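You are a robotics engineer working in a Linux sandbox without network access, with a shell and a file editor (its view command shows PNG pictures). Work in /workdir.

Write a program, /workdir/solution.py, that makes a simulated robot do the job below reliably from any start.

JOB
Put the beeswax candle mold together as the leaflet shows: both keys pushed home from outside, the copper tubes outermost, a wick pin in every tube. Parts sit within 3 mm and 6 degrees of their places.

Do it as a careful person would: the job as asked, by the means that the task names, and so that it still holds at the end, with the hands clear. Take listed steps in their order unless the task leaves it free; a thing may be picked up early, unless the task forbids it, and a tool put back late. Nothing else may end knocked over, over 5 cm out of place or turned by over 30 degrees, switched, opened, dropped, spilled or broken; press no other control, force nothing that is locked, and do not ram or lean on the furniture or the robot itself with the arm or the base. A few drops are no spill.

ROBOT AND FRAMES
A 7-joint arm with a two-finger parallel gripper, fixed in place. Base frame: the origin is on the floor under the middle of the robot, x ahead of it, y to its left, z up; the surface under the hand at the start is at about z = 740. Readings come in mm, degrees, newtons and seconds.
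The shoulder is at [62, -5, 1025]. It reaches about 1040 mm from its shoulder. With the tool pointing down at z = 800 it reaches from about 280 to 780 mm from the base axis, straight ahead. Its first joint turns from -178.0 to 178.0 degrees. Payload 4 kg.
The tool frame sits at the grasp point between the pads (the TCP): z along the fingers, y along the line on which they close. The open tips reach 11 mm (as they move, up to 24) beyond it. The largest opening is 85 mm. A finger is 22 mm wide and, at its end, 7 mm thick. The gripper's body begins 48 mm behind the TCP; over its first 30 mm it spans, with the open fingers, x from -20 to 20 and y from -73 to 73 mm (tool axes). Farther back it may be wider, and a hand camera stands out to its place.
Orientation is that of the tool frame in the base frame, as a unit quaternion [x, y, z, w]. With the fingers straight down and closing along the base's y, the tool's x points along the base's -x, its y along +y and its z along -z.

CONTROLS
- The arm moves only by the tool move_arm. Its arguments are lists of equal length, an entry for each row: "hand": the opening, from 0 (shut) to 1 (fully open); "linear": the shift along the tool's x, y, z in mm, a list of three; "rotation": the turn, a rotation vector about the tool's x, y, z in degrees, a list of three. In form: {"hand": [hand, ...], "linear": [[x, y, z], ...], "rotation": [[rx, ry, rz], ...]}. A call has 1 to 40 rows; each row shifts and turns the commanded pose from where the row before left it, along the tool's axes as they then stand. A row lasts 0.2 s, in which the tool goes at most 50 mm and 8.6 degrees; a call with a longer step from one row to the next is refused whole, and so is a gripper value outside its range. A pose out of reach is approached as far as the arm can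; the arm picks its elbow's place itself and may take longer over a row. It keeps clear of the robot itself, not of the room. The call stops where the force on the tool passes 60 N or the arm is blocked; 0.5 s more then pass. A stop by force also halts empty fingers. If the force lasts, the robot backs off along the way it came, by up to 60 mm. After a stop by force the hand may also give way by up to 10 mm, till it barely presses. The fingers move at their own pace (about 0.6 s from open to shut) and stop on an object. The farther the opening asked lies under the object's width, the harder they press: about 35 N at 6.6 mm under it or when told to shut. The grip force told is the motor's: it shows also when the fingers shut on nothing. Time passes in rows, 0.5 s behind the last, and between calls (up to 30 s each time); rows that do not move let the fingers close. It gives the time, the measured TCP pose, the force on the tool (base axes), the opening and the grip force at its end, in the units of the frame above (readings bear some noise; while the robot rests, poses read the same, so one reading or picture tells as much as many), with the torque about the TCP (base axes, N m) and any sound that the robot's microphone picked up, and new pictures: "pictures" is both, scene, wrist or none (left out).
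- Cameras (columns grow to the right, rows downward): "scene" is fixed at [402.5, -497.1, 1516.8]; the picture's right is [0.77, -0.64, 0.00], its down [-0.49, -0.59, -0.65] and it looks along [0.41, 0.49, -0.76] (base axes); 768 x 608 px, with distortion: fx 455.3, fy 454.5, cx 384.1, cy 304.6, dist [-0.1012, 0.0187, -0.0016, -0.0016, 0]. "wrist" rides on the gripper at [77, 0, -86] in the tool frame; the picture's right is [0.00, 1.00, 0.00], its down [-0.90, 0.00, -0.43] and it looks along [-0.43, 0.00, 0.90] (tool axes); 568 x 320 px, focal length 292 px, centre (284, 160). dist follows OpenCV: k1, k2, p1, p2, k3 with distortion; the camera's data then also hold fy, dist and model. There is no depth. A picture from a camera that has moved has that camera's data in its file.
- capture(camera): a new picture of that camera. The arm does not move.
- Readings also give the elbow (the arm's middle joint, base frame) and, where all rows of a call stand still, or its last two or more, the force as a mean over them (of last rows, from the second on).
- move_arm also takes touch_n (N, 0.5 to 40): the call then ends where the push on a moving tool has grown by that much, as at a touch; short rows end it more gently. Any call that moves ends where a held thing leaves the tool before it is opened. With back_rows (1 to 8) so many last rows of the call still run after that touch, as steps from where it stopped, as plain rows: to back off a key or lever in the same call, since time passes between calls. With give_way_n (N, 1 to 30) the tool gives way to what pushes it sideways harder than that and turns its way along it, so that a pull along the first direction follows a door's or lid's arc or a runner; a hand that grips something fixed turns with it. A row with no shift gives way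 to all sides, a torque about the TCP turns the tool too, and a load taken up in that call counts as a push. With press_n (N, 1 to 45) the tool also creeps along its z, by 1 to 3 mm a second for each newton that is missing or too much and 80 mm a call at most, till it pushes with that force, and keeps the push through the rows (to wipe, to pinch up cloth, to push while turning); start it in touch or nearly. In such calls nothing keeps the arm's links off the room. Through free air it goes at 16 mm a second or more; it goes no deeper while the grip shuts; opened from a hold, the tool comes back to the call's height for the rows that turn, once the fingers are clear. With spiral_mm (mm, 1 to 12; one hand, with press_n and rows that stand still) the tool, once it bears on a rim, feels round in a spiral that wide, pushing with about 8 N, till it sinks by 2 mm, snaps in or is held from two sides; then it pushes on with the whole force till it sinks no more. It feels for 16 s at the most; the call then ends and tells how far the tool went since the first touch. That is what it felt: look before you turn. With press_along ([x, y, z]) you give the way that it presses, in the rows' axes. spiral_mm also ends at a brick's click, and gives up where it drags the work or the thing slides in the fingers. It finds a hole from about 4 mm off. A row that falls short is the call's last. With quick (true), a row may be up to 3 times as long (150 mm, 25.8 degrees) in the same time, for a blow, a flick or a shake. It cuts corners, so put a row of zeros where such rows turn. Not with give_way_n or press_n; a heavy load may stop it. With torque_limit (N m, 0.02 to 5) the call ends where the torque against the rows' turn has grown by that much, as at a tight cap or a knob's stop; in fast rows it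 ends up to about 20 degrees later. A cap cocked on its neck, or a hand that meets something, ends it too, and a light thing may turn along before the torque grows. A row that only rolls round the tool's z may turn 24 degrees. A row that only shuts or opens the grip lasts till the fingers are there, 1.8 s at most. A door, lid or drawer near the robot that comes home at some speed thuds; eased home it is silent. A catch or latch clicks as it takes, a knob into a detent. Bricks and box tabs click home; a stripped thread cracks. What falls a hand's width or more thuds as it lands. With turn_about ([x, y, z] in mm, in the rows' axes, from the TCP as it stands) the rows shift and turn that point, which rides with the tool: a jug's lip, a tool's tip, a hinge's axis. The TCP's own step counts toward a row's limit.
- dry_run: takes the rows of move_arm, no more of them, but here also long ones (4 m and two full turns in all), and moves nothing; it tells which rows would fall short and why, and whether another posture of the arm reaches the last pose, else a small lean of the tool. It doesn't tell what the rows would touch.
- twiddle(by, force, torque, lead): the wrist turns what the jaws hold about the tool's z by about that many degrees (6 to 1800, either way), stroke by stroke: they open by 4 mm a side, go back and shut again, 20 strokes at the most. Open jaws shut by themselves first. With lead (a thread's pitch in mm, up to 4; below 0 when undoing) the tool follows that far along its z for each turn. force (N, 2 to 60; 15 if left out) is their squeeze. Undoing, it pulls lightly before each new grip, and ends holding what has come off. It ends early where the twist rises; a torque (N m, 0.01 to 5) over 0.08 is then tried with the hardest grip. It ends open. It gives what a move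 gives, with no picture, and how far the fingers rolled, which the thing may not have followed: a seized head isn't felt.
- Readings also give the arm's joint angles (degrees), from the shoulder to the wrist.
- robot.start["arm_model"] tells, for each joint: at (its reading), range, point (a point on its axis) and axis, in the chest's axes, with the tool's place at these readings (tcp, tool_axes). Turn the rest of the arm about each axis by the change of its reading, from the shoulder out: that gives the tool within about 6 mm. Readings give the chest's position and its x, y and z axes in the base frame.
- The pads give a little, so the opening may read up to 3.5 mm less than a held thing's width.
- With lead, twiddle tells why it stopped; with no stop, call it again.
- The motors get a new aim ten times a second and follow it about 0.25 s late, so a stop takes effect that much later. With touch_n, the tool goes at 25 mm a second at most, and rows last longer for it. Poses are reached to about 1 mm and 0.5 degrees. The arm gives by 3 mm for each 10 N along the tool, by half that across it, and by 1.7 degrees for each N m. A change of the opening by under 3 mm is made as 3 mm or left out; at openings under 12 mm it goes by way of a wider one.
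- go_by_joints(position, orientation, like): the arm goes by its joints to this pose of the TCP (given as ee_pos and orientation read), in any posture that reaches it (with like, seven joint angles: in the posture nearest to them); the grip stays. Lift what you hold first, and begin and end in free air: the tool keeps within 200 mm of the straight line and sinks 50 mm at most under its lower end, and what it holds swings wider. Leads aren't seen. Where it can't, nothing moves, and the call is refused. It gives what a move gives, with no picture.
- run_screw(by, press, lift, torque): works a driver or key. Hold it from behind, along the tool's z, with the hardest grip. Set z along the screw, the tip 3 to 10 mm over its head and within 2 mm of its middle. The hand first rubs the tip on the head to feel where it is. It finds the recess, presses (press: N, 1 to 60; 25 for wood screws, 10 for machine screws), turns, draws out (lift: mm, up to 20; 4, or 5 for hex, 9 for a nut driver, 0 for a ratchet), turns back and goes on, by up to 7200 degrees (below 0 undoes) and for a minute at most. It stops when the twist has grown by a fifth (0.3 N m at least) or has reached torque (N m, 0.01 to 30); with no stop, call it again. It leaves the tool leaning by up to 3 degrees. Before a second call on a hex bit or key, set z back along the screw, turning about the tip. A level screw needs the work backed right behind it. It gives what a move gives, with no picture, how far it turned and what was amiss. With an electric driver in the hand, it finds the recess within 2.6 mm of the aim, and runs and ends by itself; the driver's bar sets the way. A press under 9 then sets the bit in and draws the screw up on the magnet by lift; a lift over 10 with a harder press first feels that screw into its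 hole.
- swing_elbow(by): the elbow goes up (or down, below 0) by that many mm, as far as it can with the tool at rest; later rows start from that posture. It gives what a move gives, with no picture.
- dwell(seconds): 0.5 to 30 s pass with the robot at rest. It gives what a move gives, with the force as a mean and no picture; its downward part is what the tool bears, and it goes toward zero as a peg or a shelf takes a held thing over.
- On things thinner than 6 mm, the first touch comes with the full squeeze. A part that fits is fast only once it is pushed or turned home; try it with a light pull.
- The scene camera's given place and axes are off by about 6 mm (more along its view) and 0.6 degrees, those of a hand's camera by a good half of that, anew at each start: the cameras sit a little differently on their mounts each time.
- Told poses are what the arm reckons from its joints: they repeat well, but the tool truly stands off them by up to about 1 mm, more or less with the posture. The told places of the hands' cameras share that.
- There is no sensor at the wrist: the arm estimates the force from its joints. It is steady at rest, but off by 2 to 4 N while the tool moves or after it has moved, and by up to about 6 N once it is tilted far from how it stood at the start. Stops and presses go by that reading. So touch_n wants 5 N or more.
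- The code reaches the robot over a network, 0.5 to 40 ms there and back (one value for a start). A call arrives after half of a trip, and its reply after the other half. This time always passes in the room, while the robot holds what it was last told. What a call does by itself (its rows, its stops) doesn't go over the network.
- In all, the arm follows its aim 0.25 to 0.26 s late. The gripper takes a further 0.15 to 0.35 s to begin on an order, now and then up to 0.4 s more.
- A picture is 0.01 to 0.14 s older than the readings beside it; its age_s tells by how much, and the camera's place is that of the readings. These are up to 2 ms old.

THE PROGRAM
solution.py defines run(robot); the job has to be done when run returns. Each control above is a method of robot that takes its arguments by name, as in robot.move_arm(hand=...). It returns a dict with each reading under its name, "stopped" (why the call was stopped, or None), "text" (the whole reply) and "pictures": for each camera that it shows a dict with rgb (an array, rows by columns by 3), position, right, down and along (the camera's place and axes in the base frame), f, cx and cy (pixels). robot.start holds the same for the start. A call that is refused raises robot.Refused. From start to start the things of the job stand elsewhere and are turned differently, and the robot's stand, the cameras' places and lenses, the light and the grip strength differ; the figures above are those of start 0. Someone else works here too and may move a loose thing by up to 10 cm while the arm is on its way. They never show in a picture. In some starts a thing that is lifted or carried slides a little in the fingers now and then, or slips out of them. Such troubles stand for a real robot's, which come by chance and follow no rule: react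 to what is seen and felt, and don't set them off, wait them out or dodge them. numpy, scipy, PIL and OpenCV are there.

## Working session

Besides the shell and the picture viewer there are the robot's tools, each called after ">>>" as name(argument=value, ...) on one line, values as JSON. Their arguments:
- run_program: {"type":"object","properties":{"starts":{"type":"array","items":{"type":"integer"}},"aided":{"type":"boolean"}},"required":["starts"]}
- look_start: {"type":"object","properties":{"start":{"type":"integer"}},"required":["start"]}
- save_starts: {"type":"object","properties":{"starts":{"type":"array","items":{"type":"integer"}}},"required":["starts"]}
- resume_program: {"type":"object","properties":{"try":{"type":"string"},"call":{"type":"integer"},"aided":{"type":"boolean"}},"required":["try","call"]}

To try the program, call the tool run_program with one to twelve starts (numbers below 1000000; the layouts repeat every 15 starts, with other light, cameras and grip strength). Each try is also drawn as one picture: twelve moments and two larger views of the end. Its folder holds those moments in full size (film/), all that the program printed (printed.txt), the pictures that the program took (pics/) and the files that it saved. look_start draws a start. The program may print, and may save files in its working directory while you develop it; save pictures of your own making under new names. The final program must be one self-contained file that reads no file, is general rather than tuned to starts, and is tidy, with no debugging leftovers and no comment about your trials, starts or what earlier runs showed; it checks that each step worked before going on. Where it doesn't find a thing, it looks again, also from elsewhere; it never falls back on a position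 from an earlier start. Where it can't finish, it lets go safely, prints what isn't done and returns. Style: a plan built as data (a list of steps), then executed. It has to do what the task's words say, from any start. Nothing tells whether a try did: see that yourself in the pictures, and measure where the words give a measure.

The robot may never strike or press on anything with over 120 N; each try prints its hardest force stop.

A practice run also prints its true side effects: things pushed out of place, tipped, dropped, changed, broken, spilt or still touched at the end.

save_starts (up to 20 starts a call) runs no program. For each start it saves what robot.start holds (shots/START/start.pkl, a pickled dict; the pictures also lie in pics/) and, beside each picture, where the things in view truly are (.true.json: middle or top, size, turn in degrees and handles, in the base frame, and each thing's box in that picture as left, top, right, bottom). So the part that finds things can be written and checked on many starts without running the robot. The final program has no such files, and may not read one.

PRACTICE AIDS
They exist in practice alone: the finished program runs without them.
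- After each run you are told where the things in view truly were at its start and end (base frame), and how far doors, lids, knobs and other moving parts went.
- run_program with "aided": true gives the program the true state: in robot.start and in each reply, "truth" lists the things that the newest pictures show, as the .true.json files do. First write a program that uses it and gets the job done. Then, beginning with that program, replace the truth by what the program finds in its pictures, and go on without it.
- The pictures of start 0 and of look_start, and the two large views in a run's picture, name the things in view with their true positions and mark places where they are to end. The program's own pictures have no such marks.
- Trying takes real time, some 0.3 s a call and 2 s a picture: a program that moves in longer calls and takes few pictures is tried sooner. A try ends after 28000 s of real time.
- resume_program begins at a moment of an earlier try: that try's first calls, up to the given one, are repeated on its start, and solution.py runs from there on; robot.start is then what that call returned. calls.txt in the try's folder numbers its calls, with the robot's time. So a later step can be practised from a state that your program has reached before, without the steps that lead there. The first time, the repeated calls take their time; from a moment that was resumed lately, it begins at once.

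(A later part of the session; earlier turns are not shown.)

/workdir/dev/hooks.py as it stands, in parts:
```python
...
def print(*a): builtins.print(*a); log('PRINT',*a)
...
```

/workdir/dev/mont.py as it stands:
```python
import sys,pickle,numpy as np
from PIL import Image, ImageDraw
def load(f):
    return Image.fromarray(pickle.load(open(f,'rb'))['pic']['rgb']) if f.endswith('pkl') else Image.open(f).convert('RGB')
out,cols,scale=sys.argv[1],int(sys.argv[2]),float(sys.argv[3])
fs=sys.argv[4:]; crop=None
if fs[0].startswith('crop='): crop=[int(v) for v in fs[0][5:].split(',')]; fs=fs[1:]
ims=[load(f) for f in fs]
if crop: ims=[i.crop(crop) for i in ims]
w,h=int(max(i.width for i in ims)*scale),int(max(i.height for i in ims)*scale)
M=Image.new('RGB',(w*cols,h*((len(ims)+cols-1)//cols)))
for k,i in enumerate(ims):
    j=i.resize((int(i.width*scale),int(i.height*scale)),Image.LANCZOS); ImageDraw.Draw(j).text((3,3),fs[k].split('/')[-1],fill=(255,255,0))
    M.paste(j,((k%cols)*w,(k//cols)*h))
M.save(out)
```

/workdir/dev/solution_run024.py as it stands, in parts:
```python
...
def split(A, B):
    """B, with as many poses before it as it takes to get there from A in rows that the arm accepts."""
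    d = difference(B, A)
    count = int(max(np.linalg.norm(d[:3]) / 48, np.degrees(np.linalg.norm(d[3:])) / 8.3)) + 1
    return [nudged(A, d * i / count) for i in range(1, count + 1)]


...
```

>>> resume_program(try="031_start2029", call=213)

```text
start 2029: the program ran to its end; ended at 1062 s after 131 calls; force stops 0; side effects: none; picture: runs/032_start2029/film.png
truly, at the start (base frame, mm): mold base middle [486.0, 223.0, 752.0], turned 151.0 degrees; sealing strip middle [525.0, 527.0, 758.0], turned 0.0 degrees; mold end middle [480.0, 463.0, 816.0], turned -90.0 degrees; locking key middle [353.0, 517.0, 758.0], turned -10.0 degrees; mold end middle [580.0, 463.0, 816.0], turned -90.0 degrees; locking key middle [374.0, 427.0, 758.0], turned -28.0 degrees; mold top middle [447.0, 655.0, 759.0], turned 18.0 degrees; copper tube middle [378.0, -77.0, 802.0], turned -88.0 degrees; wick pin middle [522.0, -4.0, 803.0], turned -88.0 degrees; pewter tube middle [512.0, -226.0, 751.0], turned -85.0 degrees; wick pin middle [524.0, -74.0, 803.0], turned -88.0 degrees; pewter tube middle [381.0, -147.0, 802.0], turned -88.0 degrees; wick pin middle [526.0, -144.0, 803.0], turned -88.0 degrees; pewter tube middle [443.0, -75.0, 802.0], turned -88.0 degrees; wick pin middle [587.0, -2.0, 803.0], turned -88.0 degrees; pewter tube middle [446.0, -145.0, 802.0], turned -88.0 degrees
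truly, at the end (base frame, mm): mold base middle [487.0, 223.0, 752.0], turned 151.0 degrees; mold end middle [383.0, 279.0, 814.0], turned -28.0 degrees; locking key middle [378.0, 282.0, 863.0], turned 152.0 degrees; mold end middle [590.0, 166.0, 814.0], turned -29.0 degrees; locking key middle [596.0, 164.0, 863.0], turned -29.0 degrees; mold top middle [487.0, 222.0, 846.0], turned 151.0 degrees; copper tube middle [417.0, 261.0, 813.0], turned -59.0 degrees; wick pin middle [416.0, 261.0, 834.0], turned -119.0 degrees; pewter tube middle [529.0, 199.0, 813.0], turned -138.0 degrees; wick pin middle [444.0, 246.0, 834.0], turned -119.0 degrees; pewter tube middle [444.0, 245.0, 813.0], turned -63.0 degrees; wick pin middle [472.0, 229.0, 834.0], turned -117.0 degrees; pewter tube middle [473.0, 229.0, 813.0], turned -84.0 degrees; wick pin middle [501.0, 214.0, 834.0], turned -118.0 degrees; pewter tube middle [500.0, 215.0, 813.0], turned -76.0 degrees; wick pin middle [528.0, 199.0, 834.0], turned -118.0 degrees
The mold is assembled.
```

```bash
cd /workdir; rm dev/resume.txt; head -40 runs/032_start2029/log.txt | cut -c1-200; python dev/mont.py v/a.png 2 1.3 $(ls runs/032_start2029/pics/*_wrist.png | tail -5 | head -4)
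```

```text
[  0  667  701   1] ===== tube 6
[  2  682  725  11]   study copper 0.74 [-0.3 -0.1 -0.1] [-0.  -0.9 -0.2]
[  2  682  725  11] locate copper [ 492.6 -109.   760. ] up [-9. 99.  7.] moved 0.5
[  2  682  785  70] SHOVE copper [ 492.6 -109.   760. ] [   4.6 -139.9    0. ] [ 0.2  0.1 -1. ]
[  9  736  840  71]   study copper 0.54 [-0.   2.2 -6.8] [ 2.9  0.1 -0.7]
[  9  736  841  72]   study copper 0.75 [ 0.   2.6 -9.5] [ 0.2 -3.  -1.2]
[  9  736  841  72]   study copper 0.75 [ 0.   2.6 -9.5] [ 0.  -1.9 -1.1]
[  9  736  841  72]   study copper 0.75 [ 0.   2.6 -9.5] [ 0.  -1.9 -1.1]
[  9  736  841  72] locate copper [ 497.3 -246.8  751.7] up [ -8. 100.   6.] moved 8.9
[  9  736  846  76] pick copper cost 8.2 at (0, 0, 24) w21.5 tilt 11 open 42 room 17 to rack [ 381.1 -147.9  802.3]
[ 11  747  858  76]   study copper 0.63 [ 0.7 -0.3 -0. ] [-0.  -0.   0.1]
[ 13  751  862  76]   grip err [0.  0.2 0.1] [ 0.  -0.1 -0.1] F [1.  1.1 0. ]
[ 14  753  865  77]   hold [ 0.  -0.2 -0.1] [ 0.1  0.2 -0.2] w 21.4
[ 14  753  865  77] put cost 6.3 tilt 75 open 42 early 0 room 29 on rack
[ 17  761  880  77]   study rack 0.67 [-0.1 -0.  -0.1] [-0.  0.  0.]
[ 18  765  887  78]   hold [ 0.3 -0.2  0.3] [ 0.  -0.7 -0.1] w 21.4
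[ 18  765  887  78]   study rack 0.45 [-0.1 -0.  -0. ] [-0.   0.   0.1]
[ 23  777  904  78]   study copper 0.72 [-0.3 -0.5 -0.5] [-0.6 -0.7  1.3]
[ 23  777  904  78] locate copper [ 380.8 -148.7  801.7] up [ -1.   1. 100.] moved 1.2
[ 23  777  904  79] pick copper cost 0.6 at (0, 0, 47) w28.4 tilt 1 open 48 room 19 to base [557.7 184.3 812.5]
[ 25  783  911  79]   study copper 0.67 [-0.3  0.1  0. ] [-0.3 -0.3  0. ]
[ 27  787  915  79]   grip err [-0.   0.4 -0.1] [ 0.  -0.1 -0. ] F [ 0.6 -1.6  0. ]
[ 28  789  918  79]   hold [-0.8 -0.3 -0.4] [ 0.1 -0.6  0. ] w 28.9
[ 28  789  919  79] put cost 0.3 tilt 1 open 48 early 4.5 room 43 on base
[ 29  794  928  80]   hold [ 0.  -0.6  0.3] [ 0.1 -0.  -0. ] w 28.9
[ 29  794  928  80]   mold 0.75 [-0.8 -0.1  0. ] [0.  0.  0.1]
[ 34  808  945  81]   mold 0.74 [0.5 0.  0. ] [ 0.   0.  -0.1]
[ 34  808  945  81]   study copper 0.54 [ 0.6 -1.2  0.7] [-0.3 -0.3  4.6]
[ 34  808  945  81] SEATED copper
[ 34  808  945  81] ===== wick pin 1
[ 36  815  955  83]   study pin 0.51 [ 0.6  0.3 -0.4] [-0.  -0.   0.1]
[ 36  815  956  84]   study pin 0.51 [ 0.6  0.3 -0.4] [-0.  -0.   0.1]
[ 36  815  956  84]   study pin 0.51 [ 0.6  0.3 -0.4] [-0.  -0.   0.1]
[ 36  815  956  84]   study pin 0.51 [ 0.6  0.3 -0.4] [-0.  -0.   0.1]
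[ 36  815  956  84] locate pin [522.2  -4.8 803.9] up [  0.  -0. 100.] moved 0.8
[ 36  815  956  84] pick pin cost 0.2 at (0, 0, 48) w14.8 tilt 0 open 35 room 35 to base [417.  260.9 834.5]
[ 37  818  959  84]   grip err [ 0.2 -0.1 -0.2] [-0.  -0.2  0.1] F [-1.  -1.1 -0.4]
[ 38  821  963  84]   study pin 0.37 [-0.3  0.   0. ] [-0. -0.  0.]
[ 40  825  967  84]   grip err [-0.3 -0.  -0. ] [-0.1 -0.  -0. ] F [ 0.7  0.4 -0.3]
[ 41  827  971  84]   hold [ 0.  -0.6  0. ] [ 0.4 -0.  -0. ] w 14.8
```

View /workdir/v/a.png

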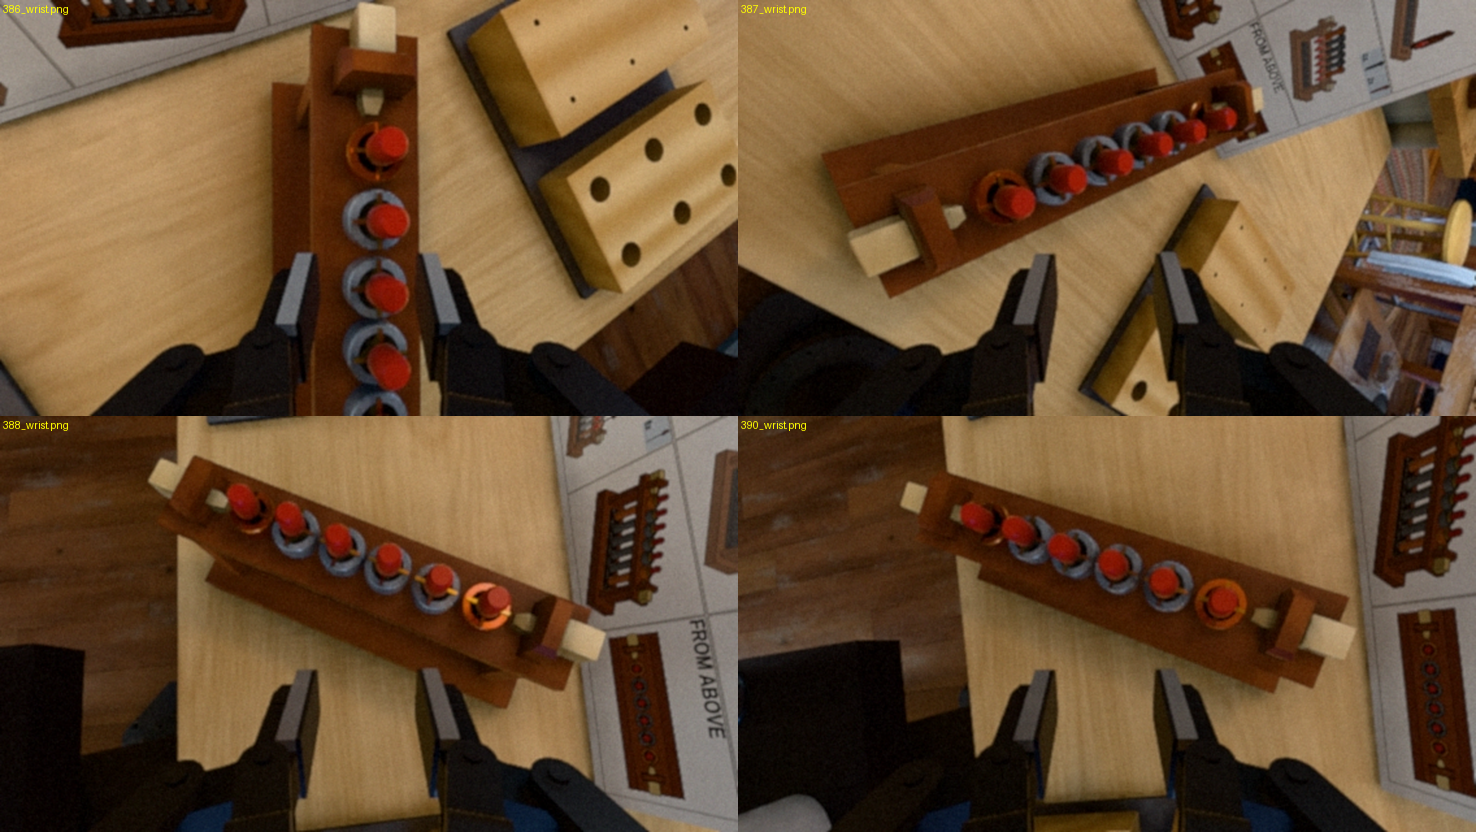

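```bash
cd /workdir && cat src/00_head.py src/10_geometry.py src/35_find.py; sh dev/build.sh; python -c "import solution"; python -m pyflakes solution.py 2>&1 | head; grep -n "open(\|pickle\|log(\|truth" solution.py
```

```text
"""Puts the candle mold together: strip, ends, top, keys, tubes, wick pins.

The hand camera finds the parts by fitting their known shapes to its pictures. Each step of PLAN looks at
its part, picks a grasp that suits both the part and its place, measures the part in the fingers, sets it
in under a force guard and checks the outcome in a new picture. Lengths are in mm, angles in degrees.
"""
import itertools
from collections import Counter
from dataclasses import dataclass, replace
from functools import cached_property, lru_cache

import cv2
import numpy as np
from scipy.ndimage import maximum_filter
from scipy.spatial import ConvexHull, KDTree
from scipy.spatial.transform import Rotation


class Trouble(Exception):
    """Something did not go as meant; the step is tried afresh."""


# ---------------------------------------------------------------- poses

X, Y, Z = np.eye(3)
FAR = 1e4


def unit(v):
    v = np.asarray(v, float)
    return v / np.maximum(np.linalg.norm(v, axis=-1, keepdims=True), 1e-12)


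def turn(axis, degrees):
    """Rotation matrix about an axis."""
    return Rotation.from_rotvec(unit(axis) * np.radians(degrees)).as_matrix()


def rotvec(R):
    return Rotation.from_matrix(R).as_rotvec(degrees=True)


def pose(p=(0, 0, 0), R=np.eye(3)):
    T = np.eye(4)
    T[:3, :3], T[:3, 3] = R, p
    return T


def spin(axis, degrees):
    return pose(R=turn(axis, degrees))


def flat(x, y, z, yaw):
    """Pose of a thing that stands level."""
    return pose((x, y, z), turn(Z, yaw))


def inv(T):
    return pose(-T[:3, :3].T @ T[:3, 3], T[:3, :3].T)


def apply(T, points):
    return np.asarray(points) @ T[:3, :3].T + T[:3, 3]


def shifted(T, by):
    return pose(T[:3, 3] + by, T[:3, :3])


def nudged(T, d):
    """T shifted by d[:3] (mm) and turned about its own origin by d[3:] (radians), in the outer axes."""
    return pose(T[:3, 3] + d[:3], Rotation.from_rotvec(d[3:]).as_matrix() @ T[:3, :3])


def difference(A, B):
    """The nudge that takes B to A."""
    return np.r_[A[:3, 3] - B[:3, 3], np.radians(rotvec(A[:3, :3] @ B[:3, :3].T))]


def heading(v):
    return np.degrees(np.arctan2(v[1], v[0]))


def angle(a, b):
    return np.degrees(np.arccos(np.clip(np.vecdot(unit(a), unit(b)), -1, 1)))


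def wrap(degrees):
    return (degrees + 180) % 360 - 180


def align(a, b):
    """The smallest rotation that takes direction a to direction b."""
    axis = np.cross(a, b)
    if np.linalg.norm(axis) < 1e-9:
        axis = np.cross(a, X if abs(unit(a)[0]) < 0.9 else Y)
    return turn(axis, angle(a, b))


# ---------------------------------------------------------------- shapes

def box(x, y, z):
    """Corners of a box; each argument is a range, or a full size about zero."""
    spans = [(-s / 2, s / 2) if np.isscalar(s) else s for s in (x, y, z)]
    return np.array(list(itertools.product(*spans)), float)


def ring(radius, z, x=0.0, y=0.0, sides=20):
    a = np.arange(sides) * 2 * np.pi / sides
    return np.column_stack([x + radius * np.cos(a), y + radius * np.sin(a), np.full(sides, float(z))])


def lathe(*profile):
    """Corners of a convex turned body from (radius, z) pairs."""
    return np.vstack([ring(r, z) for r, z in profile])


def rectangle(dx, dy, z, x=0.0, y=0.0):
    return np.array([(x + a * dx / 2, y + b * dy / 2, z) for a, b in ((-1, -1), (1, -1), (1, 1), (-1, 1))], float)


class Solid:
    """A convex body: its corners, its faces as planes, and its edges."""

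    def __init__(self, corners):
        hull = ConvexHull(corners)
        self.corners = hull.points[hull.vertices]
        planes = hull.equations[np.unique(hull.equations.round(4) + 0.0, axis=0, return_index=True)[1]]
        self.normals, self.offsets = planes[:, :3], planes[:, 3]
        self.centre = (self.corners.min(0) + self.corners.max(0)) / 2
        self.radius = np.linalg.norm(self.corners - self.centre, axis=1).max()
        self.facets = [(hull.points[s], e[:3]) for s, e in zip(hull.simplices, hull.equations)]
        self.edges = []
        for i, (simplex, neighbours) in enumerate(zip(hull.simplices, hull.neighbors)):
            for k, j in enumerate(neighbours):
                n1, n2 = hull.equations[i, :3], hull.equations[j, :3]
                if j > i and n1 @ n2 < 0.9999:
                    self.edges.append((*hull.points[np.delete(simplex, k)], n1, n2))

    def distance(self, points):
        """Signed distance, understated beside edges and corners."""
        return (points @ self.normals.T + self.offsets).max(-1)

    def hides(self, points, eye):
        """Which of the points lie behind this body as seen from the eye."""
        at_point = points @ self.normals.T + self.offsets + 0.25
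        at_eye = self.normals @ eye + self.offsets + 0.25
        with np.errstate(divide="ignore", invalid="ignore"):
            cut = at_point / (at_point - at_eye)
        enter = np.where(at_point > 0, np.where(at_eye > 0, 2.0, cut), 0.0).max(1)
        leave = np.where((at_eye > 0) & (at_point <= 0), cut, 1.0).min(1)
        return enter < leave


class Shape:
    """Convex pieces, each with a material, and the rims of their holes (corners, normal of the face)."""

    def __init__(self, pieces, rims=(), step=4.0):
        self.solids = [Solid(corners) for _, corners in pieces]
        self.materials = [material for material, _ in pieces]
        self.corners = np.vstack([s.corners for s in self.solids])
        self.radius = np.linalg.norm(self.corners, axis=1).max()
        self.rims = [(np.asarray(corners, float), np.asarray(normal, float)) for corners, normal in rims]
        self.step = step

    def distance(self, points):
        return np.min([s.distance(points) for s in self.solids], axis=0)

    def lowest(self, T):
        return apply(T, self.corners)[:, 2].min()

    @cached_property
    def outline(self):
        """Points along all edges: place, tangent, the normals on both sides, and whether it is a crease."""
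        rows = []
        edges = [(e, s) for s in self.solids for e in s.edges]
        edges += [((a, b, n, n), None) for c, n in self.rims for a, b in zip(c, np.roll(c, -1, 0))]
        for (a, b, n1, n2), solid in edges:
            count = max(1, int(np.linalg.norm(b - a) / self.step))
            points = a + np.outer((np.arange(count) + 0.5) / count, b - a)
            others = [s for s in self.solids if s is not solid]
            covered = np.zeros(count, int)
            if solid is not None and others:
                probes = points + 0.3 * unit([n1 + n2, n1 - n2, n2 - n1])[:, None]
                covered = (np.min([s.distance(probes) for s in others], axis=0) < 0).sum(0)
            crease = solid is None or n1 @ n2 < 0.8
            rows += [np.r_[p, unit(b - a), n1, n2, crease] for p in points[covered == 0]]
            for p in points[(covered == 2) & crease]:
                buried = min(s.distance(p + 0.3 * unit(n1 - n2)) for s in others) < 0
                side, floor = (n2, -n1) if buried else (n1, -n2)
                rows.append(np.r_[p, unit(b - a), side, floor, True])
        rows = np.array(rows)
        return rows[:, :3], rows[:, 3:6], rows[:, 6:9], rows[:, 9:12], rows[:, 12] > 0

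    @cached_property
    def skin(self):
        """Points spread evenly over the surface, just under it: place, normal and material."""
        facets = [(c, n, m) for s, m in zip(self.solids, self.materials) for c, n in s.facets]
        corners, normals, materials = (np.array(column) for column in zip(*facets))
        area = np.linalg.norm(np.cross(corners[:, 1] - corners[:, 0], corners[:, 2] - corners[:, 0]), axis=1)
        random = np.random.default_rng(0)
        i = random.choice(len(area), 600, p=area / area.sum())
        points = np.einsum("ij,ijk->ik", random.dirichlet(np.ones(3), len(i)), corners[i])
        keep = self.distance(points + 0.3 * normals[i]) > 0
        for rim, _ in self.rims:
            keep &= ((points < rim.min(0) - 0.5) | (points > rim.max(0) + 0.5)).any(1)
        return (points - 0.8 * normals[i])[keep], normals[i][keep], materials[i][keep]

    @cached_property
    def cloud(self):
        """Points all over the surface, about one and a half steps apart, with the corners."""
        points = []
        for corners, _ in (facet for solid in self.solids for facet in solid.facets):
            count = int(np.linalg.norm(corners - np.roll(corners, 1, 0), axis=1).max() / self.step) + 1
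            i, j = np.triu_indices(count + 1)
            points.append(np.column_stack([i, j - i, count - j]) @ corners / count)
        points = np.vstack(points)
        thinned = np.unique(np.floor(points / (1.5 * self.step)), axis=0, return_index=True)[1]
        return np.vstack([self.corners, points[thinned]]).astype(np.float32)


# ---------------------------------------------------------------- finding and fitting
# A "look" is a view together with its cover: the depth from which on other things hide what lies behind.

def stiffness(shift, tilt, axes=np.eye(3)):
    """How firmly a pose is believed, from its likely errors along (mm) and about (degrees) the axes."""
    spread = np.r_[np.broadcast_to(shift, 3), np.radians(np.broadcast_to(tilt, 3))]
    frame = np.kron(np.eye(2), axes)
    return frame @ np.diag(spread ** -2.0) @ frame.T


LEVEL = stiffness((20, 20, 0.5), (0.1, 0.1, 10))
SURE = {"pin": 0.45}
CORE = {"pin": 3.0}  # how far under its skin a small thing's colour is looked for, since it blurs at the edges
RANGE = 950.0


def fit(T, members, belief, reaches=(4, 3, 2, 1.5, 1.5), mount=None):
    """Moves a rigid group from T till its edges lie on those of the pictures. Each member is a shape, its pose
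    in the group and its looks. With `mount`, the camera's place on the hand is corrected too."""
    expected = T
    for reach in reaches:
        normal, pull = np.zeros((12, 12)), np.zeros(12)
        normal[:6, :6], normal[6:, 6:] = belief, stiffness(4, 0.4) if mount else stiffness(1e-4, 1e-4)
        pull[:6] = belief @ difference(expected, T)
        if mount:
            pull[6:] = normal[6:, 6:] @ difference(np.eye(4), mount[0])
        for shape, place, looks in members:
            for view, cover in looks:
                points, offset, slope, contrast, _ = view.misfit(shape, T @ place, cover, reach)
                axes, eye = view.camera[:3, :3], view.camera[:3, 3]
                rates = np.hstack([slope, np.cross(points - T[:3, 3], slope),
                                   -slope @ axes, -np.cross(points - eye, slope) @ axes])
                weight = np.clip((contrast - 0.8) / 4, 0, 1) / (1 + (4 * offset / reach) ** 2)
                normal += rates.T @ (rates * weight[:, None])
                pull += rates.T @ (weight * offset)
        change = np.linalg.solve(normal, pull)
        T = nudged(T, change[:6])
        if mount:
            mount[0] = nudged(mount[0], change[6:])
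    return T


def fit_part(kind, T, looks, belief, reaches):
    """Fits a single part. A pin that is about upright stands in a hole, and is kept quite upright."""
    if kind == "pin" and angle(T[:3, 2], Z) < 12:
        T = flat(*(apply(T, KNOB) - KNOB), heading(T[:3, 0]))
        belief = belief + stiffness(FAR, (0.01, 0.01, 1))
    return fit(T, [(SHAPES[kind], np.eye(4), looks)], belief, reaches)


def colour_votes(shape, poses, view, cover):
    """For each pose, how many skin points show their own colour in the view, and how many are to be seen."""
    points, normals, materials = shape.skin
    votes = np.zeros((2, len(poses)))
    for material in sorted(set(materials) & set(COLOURS)):
        own = np.flatnonzero(materials == material)[:60]
        world = points[own] @ poses[:, :3, :3].mT + poses[:, None, :3, 3]
        facing = ((view.camera[:3, 3] - world) * (normals[own] @ poses[:, :3, :3].mT)).sum(-1) > 0
        seen, _, whole = view.seen(world, cover)
        votes += [(view.colour(material)[whole[..., 1], whole[..., 0]] * (seen & facing)).sum(1), (seen & facing).sum(1)]
    return votes


def edge_votes(agreement, seen, groups, count):
    """As colour_votes, for edges: sums in groups of four ways to a pose, so that short edges count too."""
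    total, number = (np.bincount(groups, w, 4 * count).reshape(count, 4) for w in (agreement * seen, seen))
    return np.array([(total / np.sqrt(number + 3)).sum(1), (number / np.sqrt(number + 3)).sum(1)])


def likeness(shape, poses, looks):
    """A quick measure of how well each of many poses explains the pictures."""
    points, tangents, n1, n2, crease = (column[::1 + len(shape.outline[0]) // 300] for column in shape.outline)
    colours, edges = np.zeros((2, 2, len(poses)))
    world, ahead = (p @ poses[:, :3, :3].mT + poses[:, None, :3, 3] for p in (points, points + tangents))
    for view, cover in looks:
        shown = view.may_show(poses[:, :3, 3], shape.radius)
        colours[:, shown] += colour_votes(shape, poses[shown], view, cover)
        eyes = np.einsum("ni,nij->nj", view.camera[:3, 3] - poses[:, :3, 3], poses[:, :3, :3])
        a, b = (eyes @ n.T > (points * n).sum(1) for n in (n1, n2))
        k, i = np.nonzero(((a != b) | (crease & a & b)) & shown[:, None])
        seen, pixels, whole = view.seen(world[k, i], cover)
        ways = way(view.project(ahead[k, i])[0] - pixels, 8)
        edges += edge_votes(view.strokes[ways, whole[:, 1], whole[:, 0]] / 255, seen, 4 * k + ways // 2, len(poses))
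    return edges[0] / (edges[1] + 5) * (0.2 + colours[0] / (colours[1] + 5))


def quality(shape, T, looks):
    """How well the pictures bear out the shape at this pose, from 0 to 1."""
    colours, edges = np.zeros((2, 2, 1))
    for view, cover in looks:
        colours += colour_votes(shape, T[None], view, cover)
        _, offset, _, contrast, ways = view.misfit(shape, T, cover, 2)
        agreement = np.clip((contrast - 0.7) / 2, 0, 1) * np.exp(-(offset / 1.2) ** 2)
        edges += edge_votes(agreement, np.ones(len(ways)), ways, 1)
    return (edges[0] / (edges[1] + 3) * np.minimum(1, 0.1 + 1.5 * colours[0] / (colours[1] + 1))).item()


def cross_turn(T, looks):
    """By how many degrees the cross of a pin is turned from pose T: its arms show as lines across two circles."""
    lines, knob = np.zeros(180), SHAPES["pin"].solids[0]
    for (view, cover), radius in itertools.product(looks, (9.5, 11.5)):
        circle = ring(radius, 32.5, sides=len(lines))
        seen, pixels, _ = view.seen(apply(T, circle), cover)
        seen &= ~knob.hides(circle, apply(inv(T), view.camera[:3, 3]))
        middle = cv2.remap(view.lab, np.float32(pixels[None]), None, cv2.INTER_LINEAR)[0]
        ridge = ridge_height(np.roll(middle, 7, 0), middle, np.roll(middle, -7, 0))
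        lines += np.clip(ridge, 0, 15) * np.roll(seen, 7) * seen * np.roll(seen, -7)
    folded = sum(np.roll(lines, by) for by in range(-2, 3)).reshape(4, -1).sum(0)
    return (2 * np.argmax(folded) + 45) % 90 - 45


def colour_map(material, points, looks):
    """How well the pictures agree on the material at each of these points; 0.3 where none shows it."""
    votes = np.zeros((2,) + points.shape[:-1], np.float32)
    for view, cover in looks:
        seen, _, whole = view.seen(points, cover)
        votes += [seen * view.colour(material)[whole[..., 1], whole[..., 0]], seen]
    return (votes[0] + 0.1) / (votes[1] + 0.33)


def grid(low, high, cell):
    axes = [np.arange(a, b, cell) for a, b in zip(low[:2], high[:2])]
    return np.stack(np.meshgrid(*axes, [0.0], indexing="ij"), -1)[:, :, 0]


def guesses(kind, looks, area, floor):
    """Resting poses within an area (a Solid) at which the pictures show the thing's colours."""
    shape = SHAPES[kind]
    cell = float(np.clip(shape.radius / 18, 3.5, 8))
    border = int(shape.radius / cell) + 4
    ground = grid(area.corners.min(0) - border * cell, area.corners.max(0) + border * cell, cell)
    centres = ground[border:-border, border:-border]
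    outside = area.distance(centres + floor * Z) > 0
    layer = lru_cache(maxsize=None)(lambda material, z: colour_map(material, ground + z * Z, looks))

    def correlate(points, materials):
        total = np.zeros(outside.shape, np.float32)
        for (x, y, z), material in zip(points, materials):
            i, j = round(x / cell) + border, round(y / cell) + border
            total += layer(material, 10 * round(z / 10))[i:i + total.shape[0], j:j + total.shape[1]]
        return total / len(points)

    found = []
    points, normals, materials = shape.skin
    shown = sorted(set(materials) & set(COLOURS))
    for stance in STANCES.get(kind, [UPRIGHT]):
        height = floor - (shape.corners @ stance[2]).min()
        own = np.concatenate([np.flatnonzero((normals @ stance[2] > -0.1) & (materials == m))[:60 // len(shown)]
                              for m in shown])
        body = (points - CORE.get(kind, 0) * normals)[own] @ stance.T + height * Z
        halo = body + unit(body * (1, 1, 0) / (np.ptp(body, axis=0) + 1) ** 2) * np.ptp(body, axis=0)[:2].min()
        halo = np.clip(halo, body.min(0) - (9, 9, 0), body.max(0) + (9, 9, 0))
        is_round = kind in ROUND and abs(stance[2, 2]) > 0.99
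        yaws = np.arange(0, 1 if is_round else 360, np.degrees(1.6 * cell / np.linalg.norm(body[:, :2], axis=1).max()))
        scores = np.array([correlate(body @ R.T, materials[own]) - 0.4 * correlate(halo[::2] @ R.T, materials[own[::2]])
                           for R in (turn(Z, yaw) for yaw in yaws)]) - outside
        peaks = np.argwhere((scores > 0.2) & (scores >= maximum_filter(scores, 3, mode="wrap")))
        found += [pose(centres[i, j] + height * Z, turn(Z, yaws[k]) @ stance)
                  for k, i, j in peaks[np.argsort(-scores[tuple(peaks.T)])[:400]]]
    return found


def best_apart(kind, scores, poses, count):
    """The best poses, without those that nearly repeat a better one."""
    poses, kept = np.array(poses).reshape(-1, 4, 4)[np.argsort(-np.array(scores))], []
    while len(poses) and len(kept) < count:
        kept.append(poses[0])
        poses = poses[apart(kind, poses, poses[0]) > 8]
    return kept


def buried(shape, poses, bodies):
    """For each pose, the share of the shape that would be inside other bodies."""
    points = shape.skin[0][:40] @ poses[..., :3, :3].mT + poses[..., None, :3, 3]
    inside = np.zeros(points.shape[:-1], bool)
    for other, T in bodies:
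        near = np.linalg.norm(points - T[:3, 3], axis=-1) < other.radius
        inside[near] |= other.distance(apply(inv(T), points[near])) < -1
    return inside.mean(-1)


def clash(kind, T, others):
    """Whether a thing at T would take the room of one of its kind at any of the other poses."""
    shape = SHAPES[kind]
    same_knob = kind == "pin" and any(np.linalg.norm(apply(T, KNOB) - apply(U, KNOB)) < 12 for U in others)
    return same_knob or any(apart(kind, T, U) < 20 or buried(shape, T, [(shape, U)]) > 0.05 for U in others)


def stirred(kind, poses, copies, random):
    """The poses, and copies of them that are shifted and turned a little at random."""
    corners, free = SHAPES[kind].corners, kind in STANCES
    lever = np.array([np.linalg.norm(np.cross(corners, axis), axis=1).max() for axis in (X, Y, Z)])
    poses = np.repeat(np.reshape(poses, (-1, 4, 4)), copies, axis=0)
    steps = random.normal(size=(len(poses), 6)) * random.uniform(0.2, 1.3, (len(poses), 1))
    steps[::copies] = 0
    shifts = steps[:, :3] * (3 + 0.05 * free * np.ptp(corners, axis=0))
    poses[:, :3, 3] += np.einsum("nij,nj->ni", poses[:, :3, :3], shifts) * (1, 1, 0.7 * free)
    turns = steps[:, 3:] * np.minimum(5 / lever, 0.17) * (free, free, 1)
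    poses[:, :3, :3] = poses[:, :3, :3] @ Rotation.from_rotvec(turns).as_matrix()
    return poses


def search(kind, looks, bodies, area, floors, count, hints=()):
    """Up to `count` things of a kind among known bodies, as pairs of quality and pose, best first."""
    shape, random = SHAPES[kind], np.random.default_rng(0)
    belief = stiffness((8, 8, 3), 10) if kind in STANCES else LEVEL
    queue = np.array([T for floor in floors for T in guesses(kind, looks, area, floor)]).reshape(-1, 4, 4)
    queue = queue[buried(shape, queue, bodies) < 0.5]
    queue = best_apart(kind, likeness(shape, queue, looks), queue, 300)
    taken = [T for other, T in bodies if other.radius == shape.radius]
    tried, found = [], []

    def consider(poses):
        for T in poses:
            near = [look for look in looks if look[0].may_show(T[:3, 3], shape.radius)]
            T = fit_part(kind, T, near, belief, (6, 5, 4, 3, 2, 1.5))
            on_table = kind not in STANCES or (np.linalg.norm(T[:2, 3]) < RANGE and shape.lowest(T) > TABLE - 6)
            if on_table and buried(shape, T, bodies) < 0.5:
                tried.append((quality(shape, T, near), T))
        found.clear()
        for score, T in sorted(tried, key=lambda pair: -pair[0]):
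            if score > 0.25 and len(found) < count and not clash(kind, T, taken + [U for _, U in found]):
                found.append((score, T))

    consider(hints)
    for _ in range(2 + count):
        batch, queue = queue[:12], queue[12:]
        for _ in range(3):
            batch = stirred(kind, batch, 20, random)
            batch = batch[likeness(shape, batch, looks).reshape(-1, 20).argmax(1) + np.arange(0, len(batch), 20)]
        consider([*batch, *stirred(kind, [T for score, T in found if score < 0.78], 4, random)])
        sure = [T for score, T in found if score > SURE.get(kind, 0.66)]
        if len(sure) == count:
            break
        queue = [T for T in queue if not clash(kind, T, sure)]
    consider([T @ other for _, T in found for other in LOOKALIKES.get(kind, [])])
    return found


def table_top(looks, height):
    """The table's outline, a little widened, as a tall Solid."""
    ground = grid((200, -800), (1050, 900), 10) + height * Z
    wood = np.uint8(colour_map("table", ground, looks) > 0.6)
    small, large = (ground[cv2.morphologyEx(wood, cv2.MORPH_OPEN, np.ones((n, n))) > 0] for n in (3, 7))
    if not len(large):
        raise Trouble("the table is not to be seen")
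    points = small[np.abs(small[:, 1] - np.clip(small[:, 1], large[:, 1].min(), large[:, 1].max())) < 60]
    return Solid((points[:, None] + box(30, 30, 600)).reshape(-1, 3))
python3.13: No module named pyflakes
385:    r, g, b = np.moveaxis(np.log(cv2.GaussianBlur(rgb.astype(np.float32), (0, 0), 0.8) + 6), -1, 0)
```

>>> run_program(starts=[3000,3001,3002,3003,3004])

```text
start 3000: the program ran to its end; ended at 1149 s after 406 calls; force stops 0; side effects: none; picture: runs/033_start3000/film.png
truly, at the start (base frame, mm): mold base middle [589.0, 135.0, 752.0], turned -40.0 degrees; sealing strip middle [625.0, 427.0, 758.0], turned 0.0 degrees; mold end middle [580.0, 363.0, 816.0], turned -90.0 degrees; locking key middle [599.0, 304.0, 750.0], turned -122.0 degrees; mold end middle [680.0, 363.0, 816.0], turned -90.0 degrees; locking key middle [496.0, 417.0, 758.0], turned -77.0 degrees; mold top middle [570.0, 545.0, 759.0], turned -164.0 degrees; copper tube middle [506.0, -198.0, 802.0], turned -87.0 degrees; wick pin middle [648.0, -120.0, 803.0], turned -87.0 degrees; pewter tube middle [472.0, -28.0, 751.0], turned 114.0 degrees; wick pin middle [652.0, -190.0, 803.0], turned -87.0 degrees; pewter tube middle [510.0, -268.0, 802.0], turned -87.0 degrees; wick pin middle [657.0, -260.0, 803.0], turned -87.0 degrees; pewter tube middle [571.0, -194.0, 802.0], turned -87.0 degrees; wick pin middle [712.0, -117.0, 803.0], turned -87.0 degrees; pewter tube middle [575.0, -264.0, 802.0], turned -87.0 degrees
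truly, at the end (base frame, mm): mold base middle [589.0, 135.0, 752.0], turned -40.0 degrees; sealing strip middle [590.0, 135.0, 764.0], turned -40.0 degrees; mold end middle [499.0, 211.0, 814.0], turned -40.0 degrees; locking key middle [684.0, 56.0, 863.0], turned -40.0 degrees; mold end middle [680.0, 60.0, 814.0], turned -40.0 degrees; locking key middle [496.0, 215.0, 863.0], turned 141.0 degrees; mold top middle [590.0, 135.0, 846.0], turned 140.0 degrees; copper tube middle [529.0, 187.0, 813.0], turned -54.0 degrees; wick pin middle [529.0, 186.0, 834.0], turned -131.0 degrees; pewter tube middle [626.0, 104.0, 813.0], turned 72.0 degrees; wick pin middle [552.0, 166.0, 834.0], turned -130.0 degrees; pewter tube middle [553.0, 166.0, 813.0], turned -76.0 degrees; wick pin middle [578.0, 145.0, 834.0], turned -130.0 degrees; pewter tube middle [578.0, 145.0, 813.0], turned -75.0 degrees; wick pin middle [601.0, 124.0, 834.0], turned -129.0 degrees; pewter tube middle [602.0, 124.0, 813.0], turned -70.0 degrees
tube 2: the pewter slipped out of the fingers
tube 3: the pewter slipped out of the fingers
The mold is assembled.

start 3001: the program ran to its end; ended at 1035 s after 358 calls; force stops 0; side effects: none; picture: runs/033_start3001/film.png
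truly, at the start (base frame, mm): mold base middle [605.0, 203.0, 752.0], turned 17.0 degrees; sealing strip middle [625.0, 527.0, 758.0], turned 0.0 degrees; mold end middle [580.0, 463.0, 816.0], turned -90.0 degrees; locking key middle [502.0, 414.0, 750.0], turned 7.0 degrees; mold end middle [680.0, 463.0, 816.0], turned -90.0 degrees; locking key middle [570.0, 401.0, 750.0], turned -142.0 degrees; mold top middle [551.0, 619.0, 764.0], turned -14.0 degrees; copper tube middle [547.0, -93.0, 802.0], turned 115.0 degrees; wick pin middle [625.0, -26.0, 803.0], turned -90.0 degrees; pewter tube middle [465.0, 59.0, 751.0], turned -106.0 degrees; wick pin middle [625.0, -96.0, 803.0], turned -90.0 degrees; pewter tube middle [480.0, -165.0, 802.0], turned -90.0 degrees; wick pin middle [625.0, -166.0, 803.0], turned -90.0 degrees; pewter tube middle [759.0, -184.0, 751.0], turned -42.0 degrees; wick pin middle [690.0, -26.0, 803.0], turned -90.0 degrees; pewter tube middle [545.0, -165.0, 802.0], turned -90.0 degrees
truly, at the end (base frame, mm): mold base middle [605.0, 203.0, 752.0], turned 16.0 degrees; sealing strip middle [605.0, 203.0, 764.0], turned -163.0 degrees; mold end middle [492.0, 170.0, 814.0], turned 17.0 degrees; locking key middle [724.0, 238.0, 863.0], turned 17.0 degrees; mold end middle [719.0, 237.0, 814.0], turned 16.0 degrees; locking key middle [486.0, 168.0, 863.0], turned -163.0 degrees; mold top middle [605.0, 204.0, 846.0], turned 17.0 degrees; copper tube middle [529.0, 181.0, 813.0], turned 153.0 degrees; wick pin middle [529.0, 180.0, 834.0], turned -73.0 degrees; pewter tube middle [651.0, 216.0, 813.0], turned 20.0 degrees; wick pin middle [560.0, 189.0, 834.0], turned -74.0 degrees; pewter tube middle [559.0, 190.0, 813.0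], turned -47.0 degrees; wick pin middle [590.0, 199.0, 834.0], turned -74.0 degrees; pewter tube middle [621.0, 208.0, 813.0], turned 81.0 degrees; wick pin middle [622.0, 207.0, 834.0], turned -75.0 degrees; pewter tube middle [589.0, 199.0, 813.0], turned -52.0 degrees
key 2: the key did not go home
The mold is assembled.

start 3002: the program ran to its end; ended at 1089 s after 343 calls; force stops 0; side effects: none; picture: runs/033_start3002/film.png
truly, at the start (base frame, mm): mold base middle [614.0, 192.0, 752.0], turned -76.0 degrees; sealing strip middle [575.0, 477.0, 758.0], turned 0.0 degrees; mold end middle [530.0, 413.0, 816.0], turned -90.0 degrees; locking key middle [442.0, 335.0, 750.0], turned -126.0 degrees; mold end middle [630.0, 413.0, 816.0], turned -90.0 degrees; locking key middle [456.0, 407.0, 758.0], turned 175.0 degrees; mold top middle [500.0, 595.0, 759.0], turned 21.0 degrees; copper tube middle [429.0, -131.0, 802.0], turned -90.0 degrees; wick pin middle [576.0, -64.0, 803.0], turned -90.0 degrees; pewter tube middle [381.0, -159.0, 751.0], turned -177.0 degrees; wick pin middle [575.0, -134.0, 803.0], turned -90.0 degrees; pewter tube middle [428.0, -201.0, 802.0], turned -90.0 degrees; wick pin middle [575.0, -204.0, 803.0], turned -90.0 degrees; pewter tube middle [494.0, -132.0, 802.0], turned -90.0 degrees; wick pin middle [641.0, -64.0, 803.0], turned -90.0 degrees; pewter tube middle [731.0, -198.0, 751.0], turned 75.0 degrees
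truly, at the end (base frame, mm): mold base middle [614.0, 192.0, 752.0], turned -76.0 degrees; sealing strip middle [615.0, 193.0, 764.0], turned 104.0 degrees; mold end middle [587.0, 307.0, 814.0], turned -76.0 degrees; locking key middle [586.0, 313.0, 863.0], turned 104.0 degrees; mold end middle [643.0, 78.0, 814.0], turned -76.0 degrees; locking key middle [644.0, 72.0, 863.0], turned -76.0 degrees; mold top middle [615.0, 193.0, 846.0], turned 103.0 degrees; copper tube middle [596.0, 270.0, 813.0], turned 9.0 degrees; wick pin middle [596.0, 271.0, 834.0], turned 14.0 degrees; pewter tube middle [627.0, 146.0, 813.0], turned 139.0 degrees; wick pin middle [605.0, 240.0, 834.0], turned 13.0 degrees; pewter tube middle [604.0, 240.0, 813.0], turned 8.0 degrees; wick pin middle [613.0, 208.0, 834.0], turned 12.0 degrees; pewter tube middle [612.0, 209.0, 813.0], turned 2.0 degrees; wick pin middle [620.0, 177.0, 834.0], turned 13.0 degrees; pewter tube middle [619.0, 178.0, 813.0], turned 121.0 degrees
The mold is assembled.

start 3003: the program ran to its end; ended at 1064 s after 365 calls; force stops 0; side effects: none; picture: runs/033_start3003/film.png
truly, at the start (base frame, mm): mold base middle [585.0, 217.0, 752.0], turned -14.0 degrees; sealing strip middle [575.0, 477.0, 758.0], turned 0.0 degrees; mold end middle [530.0, 413.0, 816.0], turned -90.0 degrees; locking key middle [382.0, 465.0, 758.0], turned -127.0 degrees; mold end middle [630.0, 413.0, 816.0], turned -90.0 degrees; locking key middle [471.0, 337.0, 750.0], turned 64.0 degrees; mold top middle [558.0, 635.0, 747.0], turned -2.0 degrees; copper tube middle [430.0, -126.0, 802.0], turned -94.0 degrees; wick pin middle [581.0, -68.0, 803.0], turned -94.0 degrees; pewter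 tube middle [618.0, -3.0, 751.0], turned -105.0 degrees; wick pin middle [576.0, -138.0, 803.0], turned -94.0 degrees; pewter tube middle [425.0, -196.0, 802.0], turned -94.0 degrees; wick pin middle [571.0, -208.0, 803.0], turned -94.0 degrees; pewter tube middle [495.0, -131.0, 802.0], turned -94.0 degrees; wick pin middle [645.0, -73.0, 803.0], turned -94.0 degrees; pewter tube middle [490.0, -200.0, 802.0], turned -94.0 degrees
truly, at the end (base frame, mm): mold base middle [586.0, 217.0, 752.0], turned -14.0 degrees; sealing strip middle [586.0, 217.0, 764.0], turned -14.0 degrees; mold end middle [472.0, 245.0, 814.0], turned -14.0 degrees; locking key middle [706.0, 188.0, 863.0], turned -14.0 degrees; mold end middle [701.0, 189.0, 814.0], turned -14.0 degrees; locking key middle [466.0, 246.0, 863.0], turned 166.0 degrees; mold top middle [586.0, 217.0, 846.0], turned -14.0 degrees; copper tube middle [509.0, 236.0, 813.0], turned -50.0 degrees; wick pin middle [510.0, 235.0, 834.0], turned -106.0 degrees; pewter tube middle [633.0, 205.0, 813.0], turned 160.0 degrees; wick pin middle [539.0, 228.0, 834.0], turned -103.0 degrees; pewter tube middle [540.0, 227.0, 813.0], turned -49.0 degrees; wick pin middle [571.0, 220.0, 834.0], turned -105.0 degrees; pewter tube middle [571.0, 220.0, 813.0], turned -65.0 degrees; wick pin middle [602.0, 213.0, 834.0], turned -103.0 degrees; pewter tube middle [602.0, 212.0, 813.0], turned -56.0 degrees
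top: the top has moved
The mold is assembled.

start 3004: the program ran to its end; ended at 1037 s after 337 calls; force stops 0; side effects: none; picture: runs/033_start3004/film.png
truly, at the start (base frame, mm): mold base middle [486.0, 223.0, 752.0], turned 151.0 degrees; sealing strip middle [525.0, 527.0, 758.0], turned 0.0 degrees; mold end middle [480.0, 463.0, 816.0], turned -90.0 degrees; locking key middle [353.0, 517.0, 758.0], turned -10.0 degrees; mold end middle [580.0, 463.0, 816.0], turned -90.0 degrees; locking key middle [374.0, 427.0, 758.0], turned -28.0 degrees; mold top middle [447.0, 655.0, 759.0], turned 18.0 degrees; copper tube middle [378.0, -77.0, 802.0], turned -88.0 degrees; wick pin middle [522.0, -4.0, 803.0], turned -88.0 degrees; pewter tube middle [512.0, -226.0, 751.0], turned -85.0 degrees; wick pin middle [524.0, -74.0, 803.0], turned -88.0 degrees; pewter tube middle [381.0, -147.0, 802.0], turned -88.0 degrees; wick pin middle [526.0, -144.0, 803.0], turned -88.0 degrees; pewter tube middle [443.0, -75.0, 802.0], turned -88.0 degrees; wick pin middle [587.0, -2.0, 803.0], turned -88.0 degrees; pewter tube middle [446.0, -145.0, 802.0], turned -88.0 degrees
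truly, at the end (base frame, mm): mold base middle [486.0, 223.0, 752.0], turned 151.0 degrees; sealing strip middle [486.0, 224.0, 764.0], turned -29.0 degrees; mold end middle [383.0, 280.0, 814.0], turned -29.0 degrees; locking key middle [378.0, 283.0, 863.0], turned 151.0 degrees; mold end middle [590.0, 167.0, 814.0], turned -29.0 degrees; locking key middle [595.0, 165.0, 863.0], turned -29.0 degrees; mold top middle [486.0, 224.0, 846.0], turned 151.0 degrees; copper tube middle [416.0, 261.0, 813.0], turned -60.0 degrees; wick pin middle [416.0, 261.0, 834.0], turned -120.0 degrees; pewter tube middle [529.0, 200.0, 813.0], turned -135.0 degrees; wick pin middle [443.0, 246.0, 834.0], turned -119.0 degrees; pewter tube middle [444.0, 246.0, 813.0], turned -54.0 degrees; wick pin middle [473.0, 231.0, 834.0], turned -119.0 degrees; pewter tube middle [472.0, 231.0, 813.0], turned -70.0 degrees; wick pin middle [501.0, 216.0, 834.0], turned -119.0 degrees; pewter tube middle [501.0, 216.0, 813.0], turned -71.0 degrees
tube 6: the copper slipped out of the fingers
The mold is assembled.
```

```bash
cd /workdir; ls runs/033_start3000; cat > dev/chk.py <<'E'
import re,sys,numpy as np
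SEAT={'sealing strip':([0],764),'mold end':([-118,118],813.5),'mold top':([0],845.5),'locking key':([-123,123],862.7),'copper tube':([-80,80],812.5),'pewter tube':([-48,-16,16,48],812.5),'wick pin':([-80,-48,-16,16,48,80],834.5)}
for line in sys.stdin:
    if not line.strip(): continue
    name,rest=line.split(':',1)
    it=[(n.strip(),np.array(eval(p)),float(a)) for n,p,a in re.findall(r'([a-z ]+) middle (\[.*?\]), turned (\S+) deg',rest)]
    _,c,yaw=it[0]; u=np.array([np.cos(np.radians(yaw)),np.sin(np.radians(yaw)),0]); v=np.array([-u[1],u[0],0]); out={}
    for n,p,a in it[1:]:
        xs,z=SEAT[n]; x,y=(p-c)@u,(p-c)@v; d=min(np.linalg.norm([x-s,y,p[2]-z]) for s in xs)
        per=90 if 'pin' in n else 180; da=0 if 'tube' in n else abs((a-yaw+per/2)%per-per/2)
        out[n]=np.maximum(out.get(n,0),[d,da])
    print(name,'; '.join(f'{n.split()[-1] if "tube" not in n else n.split()[0]} {d:.1f}mm {a:.0f}°' for n,(d,a) in out.items()))
E
python dev/chk.py <<'E'
3000: mold base middle [589.0, 135.0, 752.0], turned -40.0 degrees; sealing strip middle [590.0, 135.0, 764.0], turned -40.0 degrees; mold end middle [499.0, 211.0, 814.0], turned -40.0 degrees; locking key middle [684.0, 56.0, 863.0], turned -40.0 degrees; mold end middle [680.0, 60.0, 814.0], turned -40.0 degrees; locking key middle [496.0, 215.0, 863.0], turned 141.0 degrees; mold top middle [590.0, 135.0, 846.0], turned 140.0 degrees; copper tube middle [529.0, 187.0, 813.0], turned -54.0 degrees; wick pin middle [529.0, 186.0, 834.0], turned -131.0 degrees; pewter tube middle [626.0, 104.0, 813.0], turned 72.0 degrees; wick pin middle [552.0, 166.0, 834.0], turned -130.0 degrees; pewter tube middle [553.0, 166.0, 813.0], turned -76.0 degrees; wick pin middle [578.0, 145.0, 834.0], turned -130.0 degrees; pewter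 tube middle [578.0, 145.0, 813.0], turned -75.0 degrees; wick pin middle [601.0, 124.0, 834.0], turned -129.0 degrees; pewter tube middle [602.0, 124.0, 813.0], turned -70.0 degrees
3001: mold base middle [605.0, 203.0, 752.0], turned 16.0 degrees; sealing strip middle [605.0, 203.0, 764.0], turned -163.0 degrees; mold end middle [492.0, 170.0, 814.0], turned 17.0 degrees; locking key middle [724.0, 238.0, 863.0], turned 17.0 degrees; mold end middle [719.0, 237.0, 814.0], turned 16.0 degrees; locking key middle [486.0, 168.0, 863.0], turned -163.0 degrees; mold top middle [605.0, 204.0, 846.0], turned 17.0 degrees; copper tube middle [529.0, 181.0, 813.0], turned 153.0 degrees; wick pin middle [529.0, 180.0, 834.0], turned -73.0 degrees; pewter tube middle [651.0, 216.0, 813.0], turned 20.0 degrees; wick pin middle [560.0, 189.0, 834.0], turned -74.0 degrees; pewter tube middle [559.0, 190.0, 813.0], turned -47.0 degrees; wick pin middle [590.0, 199.0, 834.0], turned -74.0 degrees; pewter tube middle [621.0, 208.0, 813.0], turned 81.0 degrees; wick pin middle [622.0, 207.0, 834.0], turned -75.0 degrees; pewter tube middle [589.0, 199.0, 813.0], turned -52.0 degrees
3002: mold base middle [614.0, 192.0, 752.0], turned -76.0 degrees; sealing strip middle [615.0, 193.0, 764.0], turned 104.0 degrees; mold end middle [587.0, 307.0, 814.0], turned -76.0 degrees; locking key middle [586.0, 313.0, 863.0], turned 104.0 degrees; mold end middle [643.0, 78.0, 814.0], turned -76.0 degrees; locking key middle [644.0, 72.0, 863.0], turned -76.0 degrees; mold top middle [615.0, 193.0, 846.0], turned 103.0 degrees; copper tube middle [596.0, 270.0, 813.0], turned 9.0 degrees; wick pin middle [596.0, 271.0, 834.0], turned 14.0 degrees; pewter tube middle [627.0, 146.0, 813.0], turned 139.0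 degrees; wick pin middle [605.0, 240.0, 834.0], turned 13.0 degrees; pewter tube middle [604.0, 240.0, 813.0], turned 8.0 degrees; wick pin middle [613.0, 208.0, 834.0], turned 12.0 degrees; pewter tube middle [612.0, 209.0, 813.0], turned 2.0 degrees; wick pin middle [620.0, 177.0, 834.0], turned 13.0 degrees; pewter tube middle [619.0, 178.0, 813.0], turned 121.0 degrees
3003: mold base middle [586.0, 217.0, 752.0], turned -14.0 degrees; sealing strip middle [586.0, 217.0, 764.0], turned -14.0 degrees; mold end middle [472.0, 245.0, 814.0], turned -14.0 degrees; locking key middle [706.0, 188.0, 863.0], turned -14.0 degrees; mold end middle [701.0, 189.0, 814.0], turned -14.0 degrees; locking key middle [466.0, 246.0, 863.0], turned 166.0 degrees; mold top middle [586.0, 217.0, 846.0], turned -14.0 degrees; copper tube middle [509.0, 236.0, 813.0], turned -50.0 degrees; wick pin middle [510.0, 235.0, 834.0], turned -106.0 degrees; pewter tube middle [633.0, 205.0, 813.0], turned 160.0 degrees; wick pin middle [539.0, 228.0, 834.0], turned -103.0 degrees; pewter tube middle [540.0, 227.0, 813.0], turned -49.0 degrees; wick pin middle [571.0, 220.0, 834.0], turned -105.0 degrees; pewter tube middle [571.0, 220.0, 813.0], turned -65.0 degrees; wick pin middle [602.0, 213.0, 834.0], turned -103.0 degrees; pewter tube middle [602.0, 212.0, 813.0], turned -56.0 degrees
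3004: mold base middle [486.0, 223.0, 752.0], turned 151.0 degrees; sealing strip middle [486.0, 224.0, 764.0], turned -29.0 degrees; mold end middle [383.0, 280.0, 814.0], turned -29.0 degrees; locking key middle [378.0, 283.0, 863.0], turned 151.0 degrees; mold end middle [590.0, 167.0, 814.0], turned -29.0 degrees; locking key middle [595.0, 165.0, 863.0], turned -29.0 degrees; mold top middle [486.0, 224.0, 846.0], turned 151.0 degrees; copper tube middle [416.0, 261.0, 813.0], turned -60.0 degrees; wick pin middle [416.0, 261.0, 834.0], turned -120.0 degrees; pewter tube middle [529.0, 200.0, 813.0], turned -135.0 degrees; wick pin middle [443.0, 246.0, 834.0], turned -119.0 degrees; pewter tube middle [444.0, 246.0, 813.0], turned -54.0 degrees; wick pin middle [473.0, 231.0, 834.0], turned -119.0 degrees; pewter tube middle [472.0, 231.0, 813.0], turned -70.0 degrees; wick pin middle [501.0, 216.0, 834.0], turned -119.0 degrees; pewter tube middle [501.0, 216.0, 813.0], turned -71.0 degrees
E
python dev/mont.py v/a.png 2 1.2 $(for s in 3000 3001 3002 3003 3004; do ls runs/033_start$s/pics/*_wrist.png | tail -4 | sed -n '1p;3p'; done)
```

```text
calls.txt
film
film.png
pics
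printed.txt
solution.py
3000 strip 1.0mm 0°; end 1.2mm 0°; key 1.6mm 1°; top 1.1mm 0°; copper 1.5mm 0°; pin 1.4mm 1°; pewter 1.4mm 0°
3001 strip 0.0mm 1°; end 1.7mm 1°; key 1.4mm 1°; top 1.1mm 1°; copper 1.0mm 0°; pin 1.7mm 1°; pewter 1.0mm 0°
3002 strip 1.4mm 0°; end 1.7mm 0°; key 2.4mm 0°; top 1.5mm 1°; copper 1.5mm 0°; pin 3.0mm 2°; pewter 2.4mm 0°
3003 strip 0.0mm 0°; end 0.9mm 0°; key 1.0mm 0°; top 0.5mm 0°; copper 0.9mm 0°; pin 2.2mm 2°; pewter 1.8mm 0°
3004 strip 1.0mm 0°; end 1.5mm 0°; key 2.2mm 0°; top 1.1mm 0°; copper 0.9mm 0°; pin 1.4mm 1°; pewter 1.4mm 0°
```

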